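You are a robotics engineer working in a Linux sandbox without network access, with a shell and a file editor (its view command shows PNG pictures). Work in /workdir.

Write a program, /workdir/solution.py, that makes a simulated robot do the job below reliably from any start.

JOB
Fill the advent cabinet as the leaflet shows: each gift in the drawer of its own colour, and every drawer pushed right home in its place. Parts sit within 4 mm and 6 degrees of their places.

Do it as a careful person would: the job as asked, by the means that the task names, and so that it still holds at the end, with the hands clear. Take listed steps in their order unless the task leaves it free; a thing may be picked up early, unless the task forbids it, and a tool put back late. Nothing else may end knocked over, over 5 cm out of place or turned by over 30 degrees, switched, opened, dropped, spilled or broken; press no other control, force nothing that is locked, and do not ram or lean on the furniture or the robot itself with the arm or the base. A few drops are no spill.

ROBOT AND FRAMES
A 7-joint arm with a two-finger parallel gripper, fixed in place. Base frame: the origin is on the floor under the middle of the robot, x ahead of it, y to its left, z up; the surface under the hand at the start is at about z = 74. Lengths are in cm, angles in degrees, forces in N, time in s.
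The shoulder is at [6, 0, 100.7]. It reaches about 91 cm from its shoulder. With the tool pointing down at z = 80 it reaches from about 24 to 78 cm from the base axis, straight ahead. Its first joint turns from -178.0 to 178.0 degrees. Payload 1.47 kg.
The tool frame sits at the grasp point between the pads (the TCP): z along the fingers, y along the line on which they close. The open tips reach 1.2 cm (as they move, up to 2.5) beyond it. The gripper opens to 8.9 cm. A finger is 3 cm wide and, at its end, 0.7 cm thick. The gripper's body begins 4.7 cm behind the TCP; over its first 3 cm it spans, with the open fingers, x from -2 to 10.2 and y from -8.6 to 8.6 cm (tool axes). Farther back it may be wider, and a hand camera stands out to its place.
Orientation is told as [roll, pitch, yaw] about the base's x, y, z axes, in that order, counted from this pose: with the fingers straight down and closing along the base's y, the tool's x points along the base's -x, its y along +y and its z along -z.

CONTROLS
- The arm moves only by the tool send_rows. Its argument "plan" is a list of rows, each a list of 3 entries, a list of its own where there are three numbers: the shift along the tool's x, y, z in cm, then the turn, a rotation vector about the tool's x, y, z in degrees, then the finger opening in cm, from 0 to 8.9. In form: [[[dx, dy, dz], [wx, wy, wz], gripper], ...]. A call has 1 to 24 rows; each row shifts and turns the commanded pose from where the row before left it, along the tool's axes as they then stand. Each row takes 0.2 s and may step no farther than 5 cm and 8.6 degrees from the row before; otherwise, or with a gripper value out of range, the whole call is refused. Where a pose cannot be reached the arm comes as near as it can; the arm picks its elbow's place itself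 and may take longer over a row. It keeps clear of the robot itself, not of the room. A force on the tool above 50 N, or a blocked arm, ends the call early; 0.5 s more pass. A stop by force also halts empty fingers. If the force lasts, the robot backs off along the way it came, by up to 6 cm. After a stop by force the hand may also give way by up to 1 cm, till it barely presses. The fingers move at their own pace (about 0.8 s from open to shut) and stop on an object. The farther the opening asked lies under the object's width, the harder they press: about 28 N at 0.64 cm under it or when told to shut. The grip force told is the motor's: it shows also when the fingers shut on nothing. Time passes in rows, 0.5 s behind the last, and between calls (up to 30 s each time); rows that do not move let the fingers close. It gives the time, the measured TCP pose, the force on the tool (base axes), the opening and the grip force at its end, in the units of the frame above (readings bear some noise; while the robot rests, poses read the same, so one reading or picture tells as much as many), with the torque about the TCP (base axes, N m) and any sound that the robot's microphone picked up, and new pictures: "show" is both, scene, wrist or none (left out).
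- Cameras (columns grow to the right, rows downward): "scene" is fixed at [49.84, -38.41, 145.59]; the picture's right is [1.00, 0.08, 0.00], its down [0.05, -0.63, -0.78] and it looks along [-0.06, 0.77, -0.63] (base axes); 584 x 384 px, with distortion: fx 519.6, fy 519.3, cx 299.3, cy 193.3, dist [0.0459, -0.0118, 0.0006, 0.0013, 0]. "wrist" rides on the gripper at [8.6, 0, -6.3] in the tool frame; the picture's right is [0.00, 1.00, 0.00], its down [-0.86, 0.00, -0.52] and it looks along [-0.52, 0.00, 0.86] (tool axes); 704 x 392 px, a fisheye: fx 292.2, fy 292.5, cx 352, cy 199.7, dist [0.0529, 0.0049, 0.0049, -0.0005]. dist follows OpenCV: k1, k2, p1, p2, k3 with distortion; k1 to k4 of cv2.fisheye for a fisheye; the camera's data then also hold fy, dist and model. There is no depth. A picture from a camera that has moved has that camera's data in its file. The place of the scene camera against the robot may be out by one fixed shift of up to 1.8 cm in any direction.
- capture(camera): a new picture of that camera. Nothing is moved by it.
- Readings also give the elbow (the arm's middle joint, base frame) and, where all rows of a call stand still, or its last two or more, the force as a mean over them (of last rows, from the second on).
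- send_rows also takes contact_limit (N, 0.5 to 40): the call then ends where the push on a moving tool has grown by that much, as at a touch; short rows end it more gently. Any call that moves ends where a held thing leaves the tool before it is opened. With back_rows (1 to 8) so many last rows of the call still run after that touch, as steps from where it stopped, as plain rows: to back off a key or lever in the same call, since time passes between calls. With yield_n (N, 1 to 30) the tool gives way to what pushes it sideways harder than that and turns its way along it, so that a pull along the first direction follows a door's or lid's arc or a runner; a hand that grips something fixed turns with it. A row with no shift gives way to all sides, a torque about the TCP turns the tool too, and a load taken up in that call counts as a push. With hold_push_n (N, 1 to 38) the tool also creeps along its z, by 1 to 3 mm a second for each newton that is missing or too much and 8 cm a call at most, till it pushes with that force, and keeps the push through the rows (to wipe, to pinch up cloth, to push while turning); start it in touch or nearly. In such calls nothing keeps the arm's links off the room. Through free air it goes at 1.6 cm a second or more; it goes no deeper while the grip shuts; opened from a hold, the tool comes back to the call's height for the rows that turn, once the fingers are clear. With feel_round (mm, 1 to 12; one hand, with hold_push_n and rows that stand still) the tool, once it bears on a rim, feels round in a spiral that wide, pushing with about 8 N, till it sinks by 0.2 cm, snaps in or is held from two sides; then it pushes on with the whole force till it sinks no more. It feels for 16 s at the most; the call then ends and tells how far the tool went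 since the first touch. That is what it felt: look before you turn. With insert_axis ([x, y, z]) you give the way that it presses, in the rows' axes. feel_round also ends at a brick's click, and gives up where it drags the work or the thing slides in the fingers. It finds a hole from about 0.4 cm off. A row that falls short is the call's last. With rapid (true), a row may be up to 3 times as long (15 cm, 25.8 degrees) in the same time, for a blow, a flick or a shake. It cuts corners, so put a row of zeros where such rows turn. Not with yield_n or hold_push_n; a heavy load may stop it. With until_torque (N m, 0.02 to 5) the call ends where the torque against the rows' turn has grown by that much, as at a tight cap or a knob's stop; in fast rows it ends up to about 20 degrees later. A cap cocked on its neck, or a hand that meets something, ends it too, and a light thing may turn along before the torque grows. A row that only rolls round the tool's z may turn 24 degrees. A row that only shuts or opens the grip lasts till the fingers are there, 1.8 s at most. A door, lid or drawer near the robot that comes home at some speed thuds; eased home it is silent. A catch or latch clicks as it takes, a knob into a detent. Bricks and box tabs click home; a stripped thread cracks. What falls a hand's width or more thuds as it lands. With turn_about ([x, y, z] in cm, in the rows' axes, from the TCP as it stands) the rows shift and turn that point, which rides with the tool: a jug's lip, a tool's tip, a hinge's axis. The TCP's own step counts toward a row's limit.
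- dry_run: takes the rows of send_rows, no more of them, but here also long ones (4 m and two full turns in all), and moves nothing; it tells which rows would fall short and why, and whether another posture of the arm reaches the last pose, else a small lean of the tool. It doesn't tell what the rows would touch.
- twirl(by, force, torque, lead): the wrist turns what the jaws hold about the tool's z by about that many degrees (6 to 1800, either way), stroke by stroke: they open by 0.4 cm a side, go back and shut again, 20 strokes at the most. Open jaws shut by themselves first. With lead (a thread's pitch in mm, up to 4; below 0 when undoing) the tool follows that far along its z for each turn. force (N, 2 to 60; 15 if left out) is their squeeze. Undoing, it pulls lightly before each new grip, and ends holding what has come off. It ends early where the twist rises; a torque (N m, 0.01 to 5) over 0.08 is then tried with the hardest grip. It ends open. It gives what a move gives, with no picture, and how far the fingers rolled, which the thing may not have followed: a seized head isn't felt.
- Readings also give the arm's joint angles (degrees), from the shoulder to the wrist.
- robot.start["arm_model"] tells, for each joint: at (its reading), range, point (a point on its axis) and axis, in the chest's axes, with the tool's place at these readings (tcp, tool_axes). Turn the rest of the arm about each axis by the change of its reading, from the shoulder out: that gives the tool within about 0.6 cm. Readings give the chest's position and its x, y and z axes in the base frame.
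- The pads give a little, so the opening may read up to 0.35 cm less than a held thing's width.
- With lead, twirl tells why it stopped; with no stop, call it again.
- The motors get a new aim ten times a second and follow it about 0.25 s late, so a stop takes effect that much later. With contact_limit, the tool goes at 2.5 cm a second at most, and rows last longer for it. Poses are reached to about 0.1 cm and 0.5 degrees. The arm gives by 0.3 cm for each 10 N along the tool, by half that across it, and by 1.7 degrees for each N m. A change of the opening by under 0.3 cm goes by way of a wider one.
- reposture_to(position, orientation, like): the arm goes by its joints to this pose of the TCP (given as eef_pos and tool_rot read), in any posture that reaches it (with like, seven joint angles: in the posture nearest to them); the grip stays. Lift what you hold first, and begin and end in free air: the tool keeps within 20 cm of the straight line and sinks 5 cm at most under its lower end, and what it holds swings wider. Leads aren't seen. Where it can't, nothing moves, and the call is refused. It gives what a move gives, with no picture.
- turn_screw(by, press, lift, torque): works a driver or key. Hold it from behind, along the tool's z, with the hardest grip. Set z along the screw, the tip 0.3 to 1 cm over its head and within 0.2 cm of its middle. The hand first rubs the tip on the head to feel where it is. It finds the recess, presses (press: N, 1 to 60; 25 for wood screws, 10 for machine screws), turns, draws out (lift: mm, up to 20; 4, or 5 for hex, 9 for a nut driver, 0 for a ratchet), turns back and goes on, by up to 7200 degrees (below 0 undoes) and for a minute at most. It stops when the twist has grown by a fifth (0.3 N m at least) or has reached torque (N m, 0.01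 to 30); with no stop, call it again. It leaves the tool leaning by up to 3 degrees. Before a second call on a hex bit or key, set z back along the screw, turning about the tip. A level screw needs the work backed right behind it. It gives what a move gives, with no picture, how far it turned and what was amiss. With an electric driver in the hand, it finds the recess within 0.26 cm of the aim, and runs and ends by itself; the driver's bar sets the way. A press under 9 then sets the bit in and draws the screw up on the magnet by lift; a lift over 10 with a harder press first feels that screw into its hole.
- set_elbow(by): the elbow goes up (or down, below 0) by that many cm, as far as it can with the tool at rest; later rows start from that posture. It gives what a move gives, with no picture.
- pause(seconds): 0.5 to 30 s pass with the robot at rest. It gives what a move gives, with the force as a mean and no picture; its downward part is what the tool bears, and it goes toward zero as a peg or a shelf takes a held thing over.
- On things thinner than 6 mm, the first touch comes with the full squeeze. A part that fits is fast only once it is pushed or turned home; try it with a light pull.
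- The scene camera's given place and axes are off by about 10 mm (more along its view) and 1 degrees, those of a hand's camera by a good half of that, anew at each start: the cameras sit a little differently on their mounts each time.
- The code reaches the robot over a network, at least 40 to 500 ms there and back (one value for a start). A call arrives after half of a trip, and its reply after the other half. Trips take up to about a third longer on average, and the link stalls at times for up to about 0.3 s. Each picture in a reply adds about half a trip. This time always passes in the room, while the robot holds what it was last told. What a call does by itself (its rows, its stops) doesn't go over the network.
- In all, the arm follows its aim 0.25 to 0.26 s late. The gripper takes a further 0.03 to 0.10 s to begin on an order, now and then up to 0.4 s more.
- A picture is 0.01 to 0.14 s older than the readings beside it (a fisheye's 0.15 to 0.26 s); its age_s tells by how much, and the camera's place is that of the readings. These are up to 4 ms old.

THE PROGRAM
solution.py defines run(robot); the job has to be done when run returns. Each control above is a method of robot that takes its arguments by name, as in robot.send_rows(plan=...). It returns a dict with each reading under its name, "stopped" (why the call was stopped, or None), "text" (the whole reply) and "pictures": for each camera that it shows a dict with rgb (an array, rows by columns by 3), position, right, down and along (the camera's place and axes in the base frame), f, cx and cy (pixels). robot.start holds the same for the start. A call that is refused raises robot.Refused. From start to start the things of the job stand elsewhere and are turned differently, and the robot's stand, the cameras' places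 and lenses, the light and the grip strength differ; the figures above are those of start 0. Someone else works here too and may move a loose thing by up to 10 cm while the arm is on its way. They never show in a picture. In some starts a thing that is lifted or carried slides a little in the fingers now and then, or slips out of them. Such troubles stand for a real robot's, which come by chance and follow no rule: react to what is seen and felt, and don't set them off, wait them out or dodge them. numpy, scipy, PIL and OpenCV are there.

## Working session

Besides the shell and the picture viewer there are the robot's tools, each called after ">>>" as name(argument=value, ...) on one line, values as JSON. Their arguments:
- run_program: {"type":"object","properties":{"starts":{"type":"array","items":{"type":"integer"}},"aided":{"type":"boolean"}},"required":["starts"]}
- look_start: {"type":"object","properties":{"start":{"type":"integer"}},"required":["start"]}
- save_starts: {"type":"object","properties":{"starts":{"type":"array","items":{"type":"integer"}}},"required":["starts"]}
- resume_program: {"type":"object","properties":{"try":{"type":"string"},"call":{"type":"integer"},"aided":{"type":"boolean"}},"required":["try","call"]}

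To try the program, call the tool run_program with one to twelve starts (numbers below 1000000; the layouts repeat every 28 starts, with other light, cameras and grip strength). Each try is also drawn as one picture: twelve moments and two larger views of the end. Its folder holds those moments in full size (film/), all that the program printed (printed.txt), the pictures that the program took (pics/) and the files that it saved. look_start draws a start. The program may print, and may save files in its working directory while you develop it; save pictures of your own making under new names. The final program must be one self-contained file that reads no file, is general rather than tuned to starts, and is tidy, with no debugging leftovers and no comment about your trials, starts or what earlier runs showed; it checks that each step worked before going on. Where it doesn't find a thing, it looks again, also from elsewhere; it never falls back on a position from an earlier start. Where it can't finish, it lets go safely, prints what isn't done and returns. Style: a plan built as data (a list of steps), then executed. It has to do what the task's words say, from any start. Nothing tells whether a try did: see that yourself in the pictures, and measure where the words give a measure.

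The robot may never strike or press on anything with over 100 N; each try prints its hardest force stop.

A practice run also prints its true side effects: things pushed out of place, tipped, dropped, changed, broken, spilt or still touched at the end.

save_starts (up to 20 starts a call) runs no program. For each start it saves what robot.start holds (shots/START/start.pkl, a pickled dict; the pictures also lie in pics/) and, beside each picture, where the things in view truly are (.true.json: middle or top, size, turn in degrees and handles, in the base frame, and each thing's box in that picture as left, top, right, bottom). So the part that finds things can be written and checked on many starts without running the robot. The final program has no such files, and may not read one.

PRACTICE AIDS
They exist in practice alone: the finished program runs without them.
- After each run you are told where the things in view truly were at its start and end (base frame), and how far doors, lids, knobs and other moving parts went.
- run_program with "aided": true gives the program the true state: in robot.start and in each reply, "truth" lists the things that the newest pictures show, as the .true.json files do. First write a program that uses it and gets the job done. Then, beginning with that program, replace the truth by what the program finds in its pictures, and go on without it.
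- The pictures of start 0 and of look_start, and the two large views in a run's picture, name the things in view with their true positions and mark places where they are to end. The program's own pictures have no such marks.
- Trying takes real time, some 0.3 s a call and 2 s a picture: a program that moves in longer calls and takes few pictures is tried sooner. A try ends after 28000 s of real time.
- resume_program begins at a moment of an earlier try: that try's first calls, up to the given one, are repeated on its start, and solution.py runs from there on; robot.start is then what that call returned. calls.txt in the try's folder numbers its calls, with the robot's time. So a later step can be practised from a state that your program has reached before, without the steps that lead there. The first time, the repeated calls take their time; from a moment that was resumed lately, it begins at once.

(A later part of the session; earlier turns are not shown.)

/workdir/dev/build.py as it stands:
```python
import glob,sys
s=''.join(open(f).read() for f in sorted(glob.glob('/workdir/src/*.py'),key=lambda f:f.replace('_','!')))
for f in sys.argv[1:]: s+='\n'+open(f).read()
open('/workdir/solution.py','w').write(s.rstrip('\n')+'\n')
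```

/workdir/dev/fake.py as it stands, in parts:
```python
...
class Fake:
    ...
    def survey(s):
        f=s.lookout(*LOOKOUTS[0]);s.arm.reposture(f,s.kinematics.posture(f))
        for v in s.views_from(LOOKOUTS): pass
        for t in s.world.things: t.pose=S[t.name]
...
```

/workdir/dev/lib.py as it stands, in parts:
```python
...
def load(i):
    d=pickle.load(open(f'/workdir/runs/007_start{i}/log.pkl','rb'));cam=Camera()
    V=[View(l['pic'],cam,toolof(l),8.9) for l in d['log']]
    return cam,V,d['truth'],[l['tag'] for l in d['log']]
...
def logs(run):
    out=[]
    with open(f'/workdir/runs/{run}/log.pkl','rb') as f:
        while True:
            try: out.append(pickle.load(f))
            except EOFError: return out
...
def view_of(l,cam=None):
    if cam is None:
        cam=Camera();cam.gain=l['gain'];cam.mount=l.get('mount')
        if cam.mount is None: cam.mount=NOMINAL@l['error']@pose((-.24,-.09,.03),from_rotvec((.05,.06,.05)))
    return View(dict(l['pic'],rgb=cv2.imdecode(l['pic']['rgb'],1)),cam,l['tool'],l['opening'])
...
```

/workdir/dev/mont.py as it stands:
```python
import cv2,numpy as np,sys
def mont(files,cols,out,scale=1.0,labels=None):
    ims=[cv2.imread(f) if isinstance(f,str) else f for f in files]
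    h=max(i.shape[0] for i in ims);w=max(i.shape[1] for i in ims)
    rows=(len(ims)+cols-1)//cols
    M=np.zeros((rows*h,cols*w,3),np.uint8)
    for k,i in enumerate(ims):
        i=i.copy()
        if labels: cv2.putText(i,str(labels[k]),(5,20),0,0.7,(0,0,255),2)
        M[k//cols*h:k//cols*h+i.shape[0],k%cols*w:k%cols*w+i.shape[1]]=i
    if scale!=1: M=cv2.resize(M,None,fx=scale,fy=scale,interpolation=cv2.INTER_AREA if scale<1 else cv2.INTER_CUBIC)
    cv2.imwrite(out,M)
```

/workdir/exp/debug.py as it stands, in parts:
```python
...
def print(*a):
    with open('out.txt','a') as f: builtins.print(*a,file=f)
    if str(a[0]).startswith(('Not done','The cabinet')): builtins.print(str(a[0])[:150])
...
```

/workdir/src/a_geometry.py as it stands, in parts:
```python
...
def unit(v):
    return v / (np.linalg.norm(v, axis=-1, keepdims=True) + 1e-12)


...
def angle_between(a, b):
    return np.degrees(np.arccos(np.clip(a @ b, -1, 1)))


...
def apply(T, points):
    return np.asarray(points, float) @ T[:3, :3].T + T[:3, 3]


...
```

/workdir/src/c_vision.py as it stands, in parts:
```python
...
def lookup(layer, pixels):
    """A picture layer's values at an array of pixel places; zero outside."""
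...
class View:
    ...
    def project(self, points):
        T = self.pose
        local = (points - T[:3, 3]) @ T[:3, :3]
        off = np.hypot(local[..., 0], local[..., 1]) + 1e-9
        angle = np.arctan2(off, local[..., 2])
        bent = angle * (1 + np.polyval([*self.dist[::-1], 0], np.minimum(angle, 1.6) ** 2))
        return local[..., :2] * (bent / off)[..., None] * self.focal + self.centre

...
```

```bash
cd /workdir; sed -n 331,700p src/h_job.py; cat exp/debug.py; cat dev/states.py
```

```text
                    or planner.move_to_spot(load, upward_axis(load), anywhere, held_by=grip))
        if move is None:
            raise Setback(f"there is no spot for the {load.name}")
        self.set_down(move.target, wary=False)

    def regroup(self):
        """After a setback: put down what is held, look round the hand's place, and find what is missing."""
        world = self.world
        if world.board.pose is None:
            return
        if self.aim is not None:
            self.planner.failures.append(self.aim)
            self.aim = None
        if self.load:
            view = world.picture()
            world.review(view)
            if self.load.shape is DRAWER:
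                world.follow_load(self.load, view)
            self.put_load_down()
        for view in self.views_from(self.lookouts_over(self.arm.pose[:3, 3])[:1]):
            world.review(view)
            for part in world.missing():
                if part.colour:
                    world.find(part, [view])
        self.search()

    def withdraw(self):
        """Let go of anything still held, on whatever lies below, and lift the hand clear."""
        if self.load:
            self.load.put(self.load.pose, self.arm)
            self.arm.follow([shifted(self.arm.pose, Z * (TABLE_Z - self.load.bottom))], 0.4, contact_limit=8)
            self.let_go(self.arm.opening + 1)
            self.arm.follow([above(self.arm.pose)], 2)
        self.arm.follow([above(self.arm.pose, max(2, 98 - self.arm.pose[2, 3]))], 0.5, contact_limit=8)


# ---------------------------------------------------------------- the steps of the job

class Job(Handler):
    """Each step has an action, and a test of whether it is done."""

    def __init__(self, robot):
        super().__init__(robot)
        self.homes = {colour: cell(column, row) for colour, _, column, row in LEAFLET_STEPS}
        self.stand, self.centred, self.checked = None, set(), False

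    def is_surveyed(self):
        return self.world.board.pose is not None and self.world.cabinet.pose is not None

    def cabinet_stands(self):
        now = self.world.cabinet.pose
        return now is not None and self.stand is not None and max(apart(now, self.stand)) < 2

    def is_packed(self, colour):
        return self.world.gifts[colour].is_packed

    def is_centred(self, colour):
        return colour in self.centred

    def is_slid_in(self, colour):
        return self.world.drawers[colour].holder is self.world.cabinet

    def standing_out(self, colour):
        return self.homes[colour][1, 3] - self.world.drawers[colour].offset[1, 3]

    def is_home(self, colour):
        return self.is_slid_in(colour) and self.standing_out(colour) < 0.22

    def is_checked(self):
        return self.checked

    def grip_choice(self, part, grips):
        """Gives a function that picks the best usable one of the grips."""
        return lambda: next((Move(g, None) for g in self.planner.usable_grips(part, grips) if self.planner.is_flat(part)), None)

    def stand_cabinet(self):
        """See to it that the cabinet stands where its cells can be reached, and shuts no part in."""
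        cabinet = self.world.cabinet
        self.locate(cabinet)
        stuck = self.planner.shut_in(cabinet)
        if stuck or not self.planner.is_workable(cabinet.pose):
            self.move_cabinet(stuck)
        if self.planner.is_workable(cabinet.pose):
            self.stand = cabinet.pose

    def look_into(self, colour):
        """Look straight down into a drawer. Gives whether its gift shows there."""
        drawer = self.world.drawers[colour]
        self.make_ready(drawer)
        _, view = self.reach_for(drawer, self.grip_choice(drawer, front_grips()[:1]))
        return self.world.follow_gift(colour, view)

    def pack(self, colour):
        """Put a gift into the middle of its drawer. One that is missing may lie there already."""
        world, drawer, gift = self.world, self.world.drawers[colour], self.world.gifts[colour]
        self.centred.discard(colour)
        if gift.pose is None and self.look_into(colour):
            return
        self.make_ready(drawer)
        self.make_ready(gift)
        move, _ = self.reach_for(gift, self.grip_choice(gift, top_grips(gift)))
        self.pick(gift, move.grip)
        drops = [Grip(T, move.grip.width, move.grip.width + 0.9) for T in drop_poses()]
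        drop, view = self.reach_for(drawer, self.grip_choice(drawer, drops))
        self.check_load(view, 0.33)
        T = drawer.pose @ pose(Y * GIFT_BACK) @ drop.grip.pose @ pose(-gift.offset[:3, 3] * (0.7, 1, 0))
        self.move([above(T), shifted(T, Z * 3)], 2)
        self.arm.settle(shifted(T, Z * 3), 0.15)
        if self.feel_down(T, 3.0) > 0.4:
            self.move([above(T)], 2)
            raise Setback(f"the {gift.name} met the rim of its drawer")
        self.let_go(self.arm.opening + 0.5)
        gift.put(drawer.pose @ seat(gift), drawer)
        self.move([shifted(T, Z), above(T)], 1.5)

    def off_seat(self, colour):
        """How far and by what angle a packed gift is from where it should be."""
        offset = self.world.gifts[colour].offset
        return np.hypot(offset[0, 3], offset[1, 3] - GIFT_BACK), abs(heading(offset[:3, 0]))

    def centre(self, colour):
        """See where a gift has come to rest in its drawer, and draw it to the middle with the shut fingertips."""
        drawer, gift = self.world.drawers[colour], self.world.gifts[colour]
        for _ in range(0 if self.is_slid_in(colour) else 4):
            seen = self.look_into(colour)
            distance, angle = self.off_seat(colour)
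            if seen and distance < 0.2 and angle < 3.5:
                self.centred.add(colour)
                return
            grip = next(self.planner.usable_grips(drawer, touch_grips(gift)), None)
            if grip is None:
                self.relocate(drawer)
                continue
            x, y, yaw = (*gift.offset[:2, 3], np.clip(heading(gift.offset[:3, 0]), -14, 14)) if seen else (0, GIFT_BACK, 0)
            start = pose((x / 2, (y - GIFT_BACK) / 2, 0), turn(Z, yaw / 2))
            end = seat(gift, y=GIFT_BACK) @ inverse(seat(gift, x, y, yaw)) @ start
            start, end = (drawer.pose @ T @ grip.pose for T in (start, end))
            self.travel(above(start, 3), 0)
            height = self.feel_down(shifted(start, -0.6 * Z), 2.5) - 0.6
            if seen and abs(height) < 0.4:
                self.move([shifted(end, Z * height)], 0.12, swing=2, hold_push_n=3)
            self.move([above(self.arm.pose, 2), above(end)], 1.5)
            if height < -0.5:
                gift.lose()
                raise Setback(f"the {gift.name} isn't in its drawer")
            if not seen:
                raise Setback(f"the {gift.name} doesn't show in its drawer")

    def slide_in(self, colour):
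        """Take a filled drawer by its front and slide it well into its cell."""
        world, planner, drawer, home = self.world, self.planner, self.world.drawers[colour], self.homes[colour]
        grip = front_grips()[0]
        lane = planner.lane(world.cabinet.pose, home)
        sweep = [planner.hand_at(T, 5.8) for T in lane] + [drawer.at(T @ inverse(grip.pose)) for T in lane[:4]]
        for part in planner.touched(sweep, [t for t in world.loose() if t is not drawer], 0.6):
            self.relocate(part, sweep)
        self.look_into(colour)
        self.pick(drawer, grip)
        self.check_load(self.look(), 0.7)
        self.travel(lane[1])
        for nudge in NUDGES:
            if self.try_cell(drawer, home @ pose((nudge[0], 0, nudge[1]))):
                break
        else:
            raise Setback(f"the {drawer.name} won't go into its cell")
        depth = (inverse(world.cabinet.pose @ home) @ drawer.pose)[1, 3]
        self.let_go(self.arm.opening + 0.8, world.cabinet)
        drawer.offset = home @ pose(Y * depth)
        self.move([world.cabinet.pose @ home @ push_pose(1 - depth)], 1.5)

    def try_cell(self, drawer, home):
        """Take aim and slide the held drawer in. Gives False, with the hand back, if it meets the cell's rim."""
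        world, start = self.world, self.arm.pose
        view = self.look()
        world.follow_cabinet(view)
        if world.cabinet.pose is None:
            raise Setback("the cabinet is no longer where it was")
        self.check_load(view, 0.7)
        if self.is_centred(drawer.colour) and world.follow_gift(drawer.colour, view):
            distance, angle = self.off_seat(drawer.colour)
            if distance > 0.33 or angle > 5.5:
                self.centred.discard(drawer.colour)
                raise Setback(f"the {drawer.colour} gift has slid in its drawer")

        def at(distance):
            return world.cabinet.pose @ home @ before_cell(distance) @ inverse(drawer.offset)

        def depth():
            return -(inverse(drawer.pose) @ world.cabinet.pose @ home @ before_cell(0))[1, 3]

        self.move([at(1.5), at(0.5)], 0.7)
        self.arm.settle(at(0.5), 0.1)
        self.move([at(-0.6)], 0.14, contact_limit=3)
        if depth() < 0.35:
            self.move([at(1), start], 1)
            return False
        for _ in range(4):
            if self.move([at(-SLIDE_IN)], 0.25, contact_limit=3.5) or depth() > SLIDE_IN - 0.15:
                break
        if depth() < SLIDE_IN - 0.6:
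            self.move([at(1), start], 0.5)
            return False
        return True

    def push_home(self, colour):
        """Ease a drawer home with the fingertips on both sides of its knob, and see that it is."""
        world, drawer = self.world, self.world.drawers[colour]

        def at(short):
            return world.cabinet.pose @ self.homes[colour] @ push_pose(short)

        ready = at(self.standing_out(colour) + 1)
        if apart(self.arm.pose, ready)[0] > 1:
            self.travel(at(7), 2.1)
        self.arm.set_grip(2.1)
        self.move([ready], 1)
        self.arm.settle(ready, 0.17)
        self.move([at(0.6)], 0.35, contact_limit=5)
        self.move([at(-0.2)], 0.08, contact_limit=2.5)
        drawer.offset = self.homes[colour]
        self.move([at(2), at(7)], 2)
        self.see_drawers([colour])

    def see_drawers(self, colours):
        view = self.look()
        self.world.follow_cabinet(view)
        if self.world.cabinet.pose is None:
            raise Setback("the cabinet is no longer where it was")
        for drawer in [self.world.drawers[c] for c in colours]:
            if not self.world.follow_drawer(drawer, view):
                drawer.lose()
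                raise Setback(f"the {drawer.name} isn't in its cell")

    def check(self):
        """Look at the cabinet's front once more, half by half."""
        for columns in ((0, 1), (2, 3)):
            middle = self.world.cabinet.pose @ cell(np.mean(columns), 1)
            self.travel_to_one_of([middle @ push_pose(short) for short in (9, 7, 5)], WIDE_OPEN)
            self.see_drawers([c for c, _, column, _ in LEAFLET_STEPS if column in columns and self.is_slid_in(c)])
        self.checked = True


# ---------------------------------------------------------------- the plan

Step = namedtuple("Step", "text action test arguments needs")
TRIES = 8


def make_plan():
    """The steps in the leaflet's order. A step can begin once the steps that it needs are done."""
    survey = Step("find the things", Job.survey, Job.is_surveyed, (), ())
    cabinet = Step("stand the cabinet on the board", Job.stand_cabinet, Job.cabinet_stands, (), (survey,))
    plan = [survey, cabinet]
    for colour, _, _, _ in LEAFLET_STEPS:
        pack = Step(f"put the {colour} gift into its drawer", Job.pack, Job.is_packed, (colour,), (survey,))
        centre = Step(f"centre the {colour} gift", Job.centre, Job.is_centred, (colour,), (pack,))
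        slide = Step(f"slide the {colour} drawer into its cell", Job.slide_in, Job.is_slid_in, (colour,), (cabinet, pack))
        push = Step(f"push the {colour} drawer home", Job.push_home, Job.is_home, (colour,), (cabinet, slide))
        plan += [pack, centre, slide, push]
    return plan + [Step("check the cabinet", Job.check, Job.is_checked, (), (cabinet,))]


def run(robot):
    job, plan, tries = Job(robot), make_plan(), Counter()

    def is_done(step):
        return step.test(job, *step.arguments)

    def next_step():
        """The first step that is open; one that a later mishap has undone comes up again."""
        return next((s for s in plan if tries[s] < TRIES and all(map(is_done, s.needs)) and not is_done(s)), None)

    upset = False
    while step := next_step():
        tries[step] += 1
        try:
            if upset:
                job.regroup()
                upset = False
            if not is_done(step):
                print(step.text)
                step.action(job, *step.arguments)
        except (Setback, robot.Refused) as setback:
            print(f"  {setback}")
            upset = True
    job.withdraw()
    undone = [step.text for step in plan if not is_done(step)]
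    print("Not done: " + "; ".join(undone) if undone else "The cabinet is filled.")

import pickle, time, sys, traceback, builtins
np.set_printoptions(precision=2,suppress=True,linewidth=200)
def print(*a):
    with open('out.txt','a') as f: builtins.print(*a,file=f)
    if str(a[0]).startswith(('Not done','The cabinet')): builtins.print(str(a[0])[:150])
_LOG=[];_T0=time.time();_J=[None]
def _wrap(cls,name,after):
    f=getattr(cls,name)
    def g(self,*a,**k):
        r=f(self,*a,**k)
        try: after(self,r,*a,**k)
        except Exception as e: print('    DEBUG ERROR',name,repr(e))
        return r
    setattr(cls,name,g)
def _state(w): return {t.name:(None if t.pose is None else t.pose.copy(),getattr(t.holder,'name','arm') if t.holder else None) for t in w.things}
def _pic(w,v):
    r=w.arm.reading;p=dict(r['pictures']['wrist']);p['rgb']=cv2.imencode('.png',p['rgb'])[1]
    fr=[f.name for f in traceback.extract_stack()[-7:-2] if f.name!='g']
    _LOG.append(dict(tag='>'.join(fr[-3:]),pic=p,tool=w.arm.pose,opening=r['opening'],truth=r.get('truth'),state=_state(w),mount=w.camera.mount.copy(),gain=w.camera.gain,t=r['t']))
    with open('log.pkl','ab') as f: pickle.dump(_LOG.pop(),f)
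    _N[0]+=1
_N=[-1];_C=[0]
_wrap(World,'picture',_pic)
def D(*a): print(f'    [{_N[0]} c{_C[0]}]',*a)
def _note(arm,r,reading):
    _C[0]+=reading is not arm.robot.start
    odd=[k for k in reading if k.startswith('out of') or 'sound' in k or 'heard' in k]
    q=np.array(reading['joint angles'])
    if reading['stopped'] or odd: D('t%.0f'%reading['t'],(reading['stopped'] or '').replace('the force on the tool changed by as much as was asked','touch').replace('stopped in ','').split(';')[0][:90],[(k[:12],str(reading[k])[:80]) for k in odd] or '','F',np.array(reading['wrist_force']),'q',q.round() if odd else '',traceback.extract_stack()[-6].name)
    with open('calls.pkl','ab') as f: pickle.dump({'by':[f.name for f in traceback.extract_stack()[:-2] if f.name!='g'][-7:],'wall':time.time(),'cpu':time.process_time(),**{k:v for k,v in reading.items() if k not in('pictures','text','arm_model')}},f)
_wrap(Arm,'note',_note)
def _find(w,r,t,views):
    if len(views)<5 and r and t.colour:
        o=w.besides(t);c=overlap(t,views,o)
        if c[0]<0.8 or t.tilt>1: D('find',t.name,t.place,'tilt %.0f'%t.tilt,np.array(c))
    elif not r: D('NOT FOUND',t.name,len(views))
_wrap(World,'find',_find)
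_wrap(World,'follow_load',lambda w,r,l,v:D('load',l.name,'%.2f %.1f'%r,l.offset[:3,3]))
_fc=World.follow_cabinet
def _follow(w,v):
    b=w.cabinet.pose;_fc(w,v)
    if w.cabinet.pose is not None:
        d=inverse(b)@w.cabinet.pose;D('cab',d[:2,3],'%.2f'%heading(d[:3,0]),'sup %.2f'%edge_support(w.cabinet,[v],w.known(),tolerance=2))
World.follow_cabinet=_follow
_fs=find_seat
def find_seat(g,d,v):
    T,s=_fs(g,d,v);D('seat',g.name,T[:2,3],'%.0f sc %.2f'%(heading(T[:3,0]),s));return T,s
_wrap(World,'follow_drawer',lambda w,r,d,v:D('home',d.name,r,'%.2f'%(d.offset[1,3]-cell(0,0)[1,3]),'%.2f'%overlap(d,[v],w.besides(d))[0]))
_wrap(Handler,'pick',lambda h,r,t,g:D('picked',t.name,'op',h.arm.opening,'of %.2f'%g.width,h.kinematics.parameters(t.pose@g.pose).round()))
_wrap(Handler,'set_down',lambda h,r,T,**k:D('set down',T[:3,3]))
_wrap(Job,'try_cell',lambda h,r,d,home:D('cell',r,np.array(h.arm.reading['wrist_force'])@h.world.cabinet.pose[:3,:3],'q',np.round(h.arm.reading['joint angles'])))
_wrap(Arm,'reposture',lambda a,r,T,q:D('reposture'))
def _dump(h,r): pickle.dump((_state(h.world),h.world.camera.mount),open('survey.pkl','wb'))
_wrap(Handler,'survey',_dump)
_wrap(Handler,'survey',lambda h,r:D('cam',h.world.camera.mount[:3,3],rotvec(h.world.camera.mount[:3,:3]),'missing',[t.name for t in h.world.missing()],'odd',[(t.name,round(t.tilt)) for t in h.world.known() if t.tilt>1]))
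_run=run
def run(robot):
    _run(robot);D('real %.0f cpu %.0f'%(time.time()-_T0,time.process_time()))
from lib import *
for i in eval(sys.argv[1]):
    cam,V,T,tags=load(i);V=V[:6]
    class Rb: start=pickle.load(open(f'../shots/{i}/start.pkl','rb'))
    j=Job(Rb());j.world.camera=cam;j.views_from=lambda l:iter(V if l is LOOKOUTS else []);j.survey()
    pickle.dump({t.name:t.pose for t in j.world.things},open(f'state{i}.pkl','wb'));print(i,[t.name for t in j.world.missing()])
    if i==3:
        d=j.world.drawers['blue'];O=j.world.besides(d);V=sorted(V,key=lambda v:np.linalg.norm(v.eye-d.place))[:4]
        for R in (np.eye(3),turn(Z,180)):
            o=d.at(d.pose@pose(R=R));print(overlap(o,V,O),edge_support(o,V,O,TRIM),(edges_shown(o,V,O,CREASES,1.5)-.4).sum()/40)
        mont([overlay(v,[d],d.place,50,3,O) for v in V],4,'t.png')
```

```bash
cd /workdir/dev; cat lib.py | head -60; python - <<'E'
import pickle
for i in (25,26,27):
    S,m=pickle.load(open(f'/workdir/runs/019_start{i}/survey.pkl','rb'))
    pickle.dump({k:v[0] for k,v in S.items()},open(f'state{i}.pkl','wb'));print(i,[k for k,v in S.items() if v[0] is None])
E
(OMP_NUM_THREADS=1 nohup python -u fake.py 'range(0,28,2)' > f1.txt 2>&1 &) ; (OMP_NUM_THREADS=1 nohup python -u fake.py 'range(1,28,2)' > f2.txt 2>&1 &); sleep 540; cut -c1-260 f1.txt f2.txt
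```

```text
import glob,pickle,sys,time
exec(''.join(open(f).read() for f in sorted(glob.glob('/workdir/src/*.py'),key=lambda f:f.replace('_','!'))))
from mont import mont
R0=np.diag([-1.,1.,-1.])
def toolof(r): return pose(r['eef_pos'],Rotation.from_euler('xyz',r['tool_rot'],degrees=True).as_matrix()@R0)
SS=[0,1,3,4,5,6,7,8,9,10,11,12]
def load(i):
    d=pickle.load(open(f'/workdir/runs/007_start{i}/log.pkl','rb'));cam=Camera()
    V=[View(l['pic'],cam,toolof(l),8.9) for l in d['log']]
    return cam,V,d['truth'],[l['tag'] for l in d['log']]
def load2(run='005'):
    L=pickle.load(open(f'/workdir/runs/{run}_start2/log.pkl','rb'));cam=Camera()
    return cam,[View(l['pictures']['wrist'],cam,toolof(l),l['opening']) for l in L],{t['name']:t for l in L for t in l['truth']}
def true_thing(t):
    n=t['name'];R=turn(Z,t['yaw']);c=np.array(t['centre'])
    if 'drawer' in n: return Thing(n,DRAWER,n.split()[0],pose(c+R@Y*KNOB_LENGTH/2,R))
    if n=='advent cabinet': return Thing(n,CABINET,None,pose(c+R@[0,-3.8,-8.55],R))
    if 'board' in n: return Thing(n,BOARD,None,pose([c[0],c[1],74],R))
    for k,s in dict(reel=REEL,pot=POT,cube=CUBE,parcel=PARCEL).items():
        if k in n: return Thing(n,s,n.split()[0],pose(c,R))
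def overlay(view,things,centre=None,r=None,sc=2,others=(),pts=None):
    im=np.clip(view.rgb[:,:,::-1]*255,0,255).astype(np.uint8);im[(view.clear<0.5)]//=2
    x0=y0=0
    if centre is not None:
        u=view.project(np.array(centre,float));rx,ry=r if isinstance(r,tuple) else (r,r);x0,y0=int(u[0]-rx),int(u[1]-ry)
        im=cv2.warpAffine(im,np.array([[1.,0,-x0],[0,1,-y0]]),(2*rx,2*ry))
    im=cv2.resize(im,None,fx=sc,fy=sc,interpolation=cv2.INTER_CUBIC)
    def dot(P,col):
        for u in view.project(P): cv2.circle(im,(int((u[0]-x0+.5)*sc),int((u[1]-y0+.5)*sc)),1,col,-1)
    for t in things:
        for kind,col in ((OUTLINE,(255,255,255)),(TRIM,(255,0,0)),(CREASES,(0,255,255)))[:3 if t.colour else 1]:
            if kind==TRIM and all(s.painted for s in t.shape.solids): continue
            dot(visible_edges(t,view,[o for o in others if o.name!=t.name],kind)[0],col)
    if pts is not None: dot(pts,(0,0,255))
    return im
np.set_printoptions(precision=2,suppress=True,linewidth=160)
def logs(run):
    out=[]
    with open(f'/workdir/runs/{run}/log.pkl','rb') as f:
        while True:
            try: out.append(pickle.load(f))
            except EOFError: return out
NOMINAL=pose((8.62,0,-6.32),from_rotvec((-24.48,-24.46,87.62)))
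def view_of(l,cam=None):
    if cam is None:
        cam=Camera();cam.gain=l['gain'];cam.mount=l.get('mount')
        if cam.mount is None: cam.mount=NOMINAL@l['error']@pose((-.24,-.09,.03),from_rotvec((.05,.06,.05)))
    return View(dict(l['pic'],rgb=cv2.imdecode(l['pic']['rgb'],1)),cam,l['tool'],l['opening'])
SHAPES={'board':BOARD,'cabinet':CABINET,'leaflet':LEAFLET,**{f'{c} drawer':DRAWER for c,*_ in LEAFLET_STEPS},**{f'{c} gift':s for c,s,*_ in LEAFLET_STEPS}}
def state_of(l): return {n:Thing(n,SHAPES[n],n.split()[0] if ' ' in n else None,T) for n,(T,h) in l['state'].items() if T is not None}
def tname(n): return 'cabinet' if 'cabinet' in n else n if 'drawer' in n else n.split()[0]+' gift'
def truth_of(l): return {tname(t['name']):t for t in l['truth'] or [] if t['size'][0]<25}
def world_of(l):
    w=World(None);w.camera=view_of(l).camera;N={t.name:t for t in w.things}
    for n,(T,h) in l['state'].items(): N[n].put(T)
    for n,(T,h) in l['state'].items():
        if h and h!='arm' and T is not None: N[n].put(T,N[h])
    w.N=N;return w
def planner_of(l,i=0):
    w=world_of(l);st=pickle.load(open(f'/workdir/shots/{i%28}/start.pkl','rb'));K=Kinematics(st)
25 []
26 []
27 []
0 The cabinet is filled. | t 964 calls 448 pics 79 rep 2 cpu 62 short 0 [] extra 11 {}
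2 The cabinet is filled. | t 910 calls 435 pics 81 rep 2 cpu 48 short 0 [] extra 9 {}
4 The cabinet is filled. | t 853 calls 412 pics 79 rep 1 cpu 24 short 0 [] extra 8 {}
6 The cabinet is filled. | t 981 calls 468 pics 85 rep 3 cpu 38 short 0 [] extra 12 {}
8 The cabinet is filled. | t 916 calls 433 pics 79 rep 2 cpu 32 short 0 [] extra 9 {}
10 The cabinet is filled. | t 878 calls 419 pics 77 rep 2 cpu 29 short 0 [] extra 9 {}
12 The cabinet is filled. | t 968 calls 457 pics 82 rep 1 cpu 45 short 0 [] extra 12 {}
14 The cabinet is filled. | t 879 calls 420 pics 81 rep 1 cpu 36 short 0 [] extra 8 {}
16 The cabinet is filled. | t 1028 calls 485 pics 83 rep 2 cpu 53 short 0 [] extra 15 {}
18 The cabinet is filled. | t 917 calls 427 pics 81 rep 2 cpu 45 short 0 [] extra 8 {}
20 The cabinet is filled. | t 912 calls 432 pics 78 rep 2 cpu 47 short 0 [] extra 10 {}
22 The cabinet is filled. | t 925 calls 442 pics 81 rep 3 cpu 36 short 0 [] extra 10 {}
1 The cabinet is filled. | t 888 calls 418 pics 81 rep 1 cpu 41 short 0 [] extra 7 {}
3 The cabinet is filled. | t 972 calls 464 pics 82 rep 1 cpu 47 short 0 [] extra 13 {}
5 The cabinet is filled. | t 870 calls 419 pics 79 rep 1 cpu 36 short 0 [] extra 8 {}
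7 The cabinet is filled. | t 923 calls 431 pics 78 rep 2 cpu 34 short 0 [] extra 9 {}
9 The cabinet is filled. | t 819 calls 396 pics 77 rep 2 cpu 37 short 0 [] extra 6 {}
11 The cabinet is filled. | t 914 calls 442 pics 81 rep 1 cpu 39 short 0 [] extra 11 {}
13 The cabinet is filled. | t 967 calls 455 pics 80 rep 1 cpu 42 short 0 [] extra 12 {}
15 The cabinet is filled. | t 896 calls 433 pics 80 rep 1 cpu 68 short 0 [] extra 10 {}
17 The cabinet is filled. | t 936 calls 449 pics 82 rep 1 cpu 63 short 0 [] extra 11 {}
19 The cabinet is filled. | t 897 calls 430 pics 81 rep 2 cpu 41 short 0 [] extra 9 {}
21 The cabinet is filled. | t 896 calls 437 pics 82 rep 2 cpu 59 short 0 [] extra 10 {}
```

```bash
cd /workdir/dev; sleep 100; cut -c1-260 f1.txt | tail -2; tail -3 f2.txt | cut -c1-260; ls ../pics | head
```

```text
24 The cabinet is filled. | t 988 calls 463 pics 83 rep 2 cpu 45 short 0 [] extra 12 {}
26 The cabinet is filled. | t 853 calls 406 pics 75 rep 1 cpu 33 short 0 [] extra 8 {}
23 The cabinet is filled. | t 943 calls 448 pics 84 rep 1 cpu 45 short 0 [] extra 10 {}
25 The cabinet is filled. | t 882 calls 413 pics 77 rep 2 cpu 33 short 0 [] extra 8 {}
27 The cabinet is filled. | t 840 calls 406 pics 77 rep 1 cpu 27 short 0 [] extra 8 {}
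```

View /workdir/start0/pics/000_scene.png

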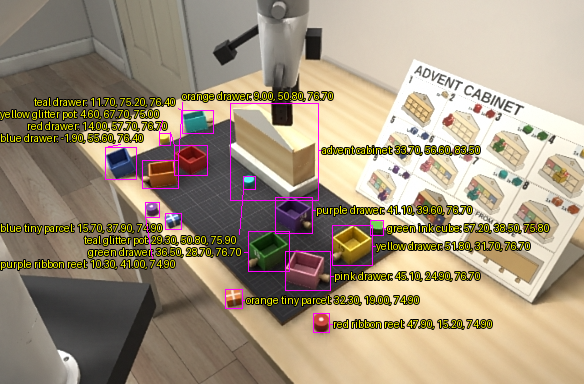

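```bash
cd /workdir/dev; cat > lf.py <<'E'
from lib import *
best=[]
for run in sorted(glob.glob('/workdir/runs/019_start*')):
    L=logs(run.split('/')[-1])
    for k,l in enumerate(L):
        T=l['state']['leaflet'][0]
        if T is None: continue
        cam=l['tool']@l['mount']
        c=apply(T,(0,3.5,6.4));d=c-cam[:3,3]
        ang=angle_between(unit(d),cam[:3,2]);n=T[:3,:3]@unit(np.array([0,-25.6,14.8]))
        if ang<28: best.append((np.linalg.norm(d)/max(.05,-unit(d)@n),run,k,l))
    best=sorted(best,key=lambda b:b[0])[:2]
ims=[]
for s,run,k,l in best:
    print(s,run,k);v=view_of(l);T=l['state']['leaflet'][0]
    u,w=np.meshgrid(np.linspace(-21,21,1000),np.linspace(1,0,700))
    P=apply(T,np.dstack([u,14.8*w,0.3+25.6*w]))
    ims.append((lookup(v.rgb,v.project(P))[...,::-1]*255).clip(0,255).astype(np.uint8))
cv2.imwrite('/tmp/v.png',np.vstack(ims))
E
python lf.py; ls ../runs/00[1-6]*/pics 2>/dev/null | head -30; ls /workdir/*.png /workdir/exp 2>/dev/null
```

```text
39.45196073202841 /workdir/runs/019_start16 50
../runs/002_start1/pics:
000_scene.json
000_scene.png
000_wrist.json
000_wrist.png

../runs/004_start2/pics:
000_scene.json
000_scene.png
000_wrist.json
000_wrist.png
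001_wrist.json
001_wrist.png
002_wrist.json
002_wrist.png
003_wrist.json
003_wrist.png
004_wrist.json
004_wrist.png
006_wrist.json
006_wrist.png
007_wrist.json
007_wrist.png

../runs/005_start2/pics:
000_scene.json
000_scene.png
000_wrist.json
000_wrist.png
005_wrist.json
/workdir/exp:
_state.py
common.py
debug.py
e1.py
e2.py
e3.py
flip.py
survey_only.py
```

View /tmp/v.png

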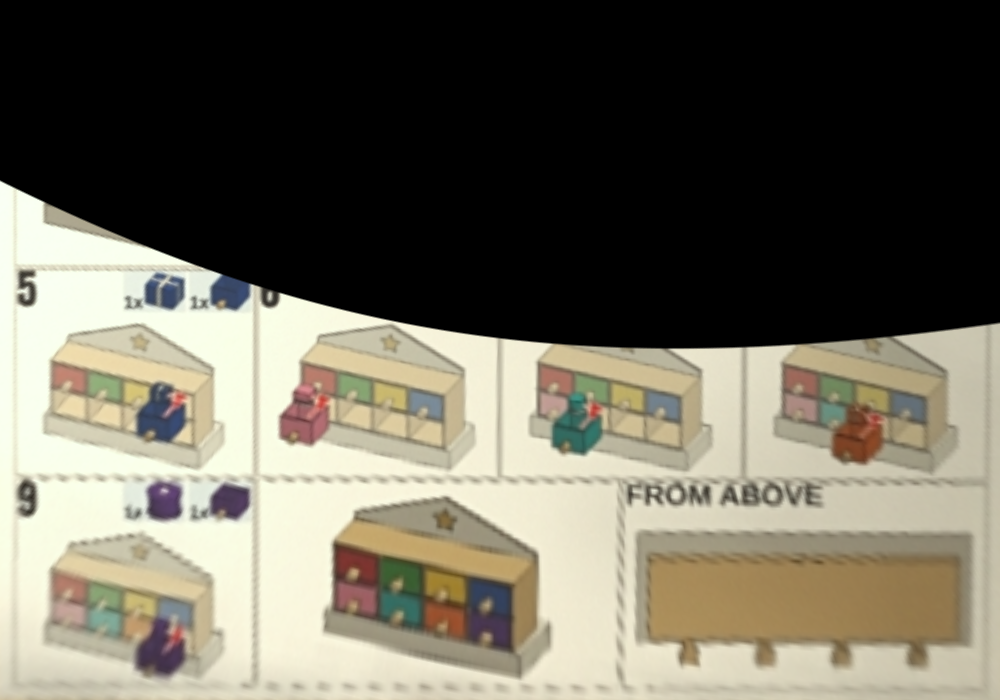

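```bash
cd /workdir/dev; cat > lf2.py <<'E'
from lib import *
ims=[]
runs=sorted(glob.glob('/workdir/runs/019_start*'))+[f'/workdir/runs/018_start{i}' for i in (15,19,20,21,22)]+sorted(glob.glob('/workdir/runs/021_start*'))+sorted(glob.glob('/workdir/runs/017_start*'))
for run in runs:
    try: L=logs(run.split('/')[-1])
    except Exception as e: continue
    best=[]
    for k,l in enumerate(L):
        T=l['state']['leaflet'][0]
        if T is None or 'mount' not in l: continue
        cam=l['tool']@l['mount']
        c=apply(T,(-2,2.2,4));d=c-cam[:3,3];loc=d@cam[:3,:3]
        n=T[:3,:3]@unit(np.array([0,-25.6,14.8]))
        if loc[2]>0 and -0.55<loc[1]/loc[2]<0.1 and abs(loc[0]/loc[2])<1: best.append((np.linalg.norm(d)/max(.05,-unit(d)@n),k,l))
    if not best: continue
    s,k,l=min(best,key=lambda b:b[0])
    v=view_of(l);T=l['state']['leaflet'][0]
    u,w=np.meshgrid(np.linspace(-9,4,200),np.linspace(0.33,0,150))
    P=apply(T,np.dstack([u,14.8*w,0.3+25.6*w]))
    im=(lookup(v.rgb,v.project(P))[...,::-1]*255).clip(0,255).astype(np.uint8).copy()
    cv2.putText(im,run[-7:],(2,12),0,.45,(0,0,255));ims.append(im)
while len(ims)%6: ims.append(ims[0]*0)
cv2.imwrite('/tmp/v.png',np.vstack([np.hstack(ims[i:i+6]) for i in range(0,len(ims),6)]))
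E
python lf2.py; cd ..; python dev/build.py exp/debug.py
```

```text
(no output)
```

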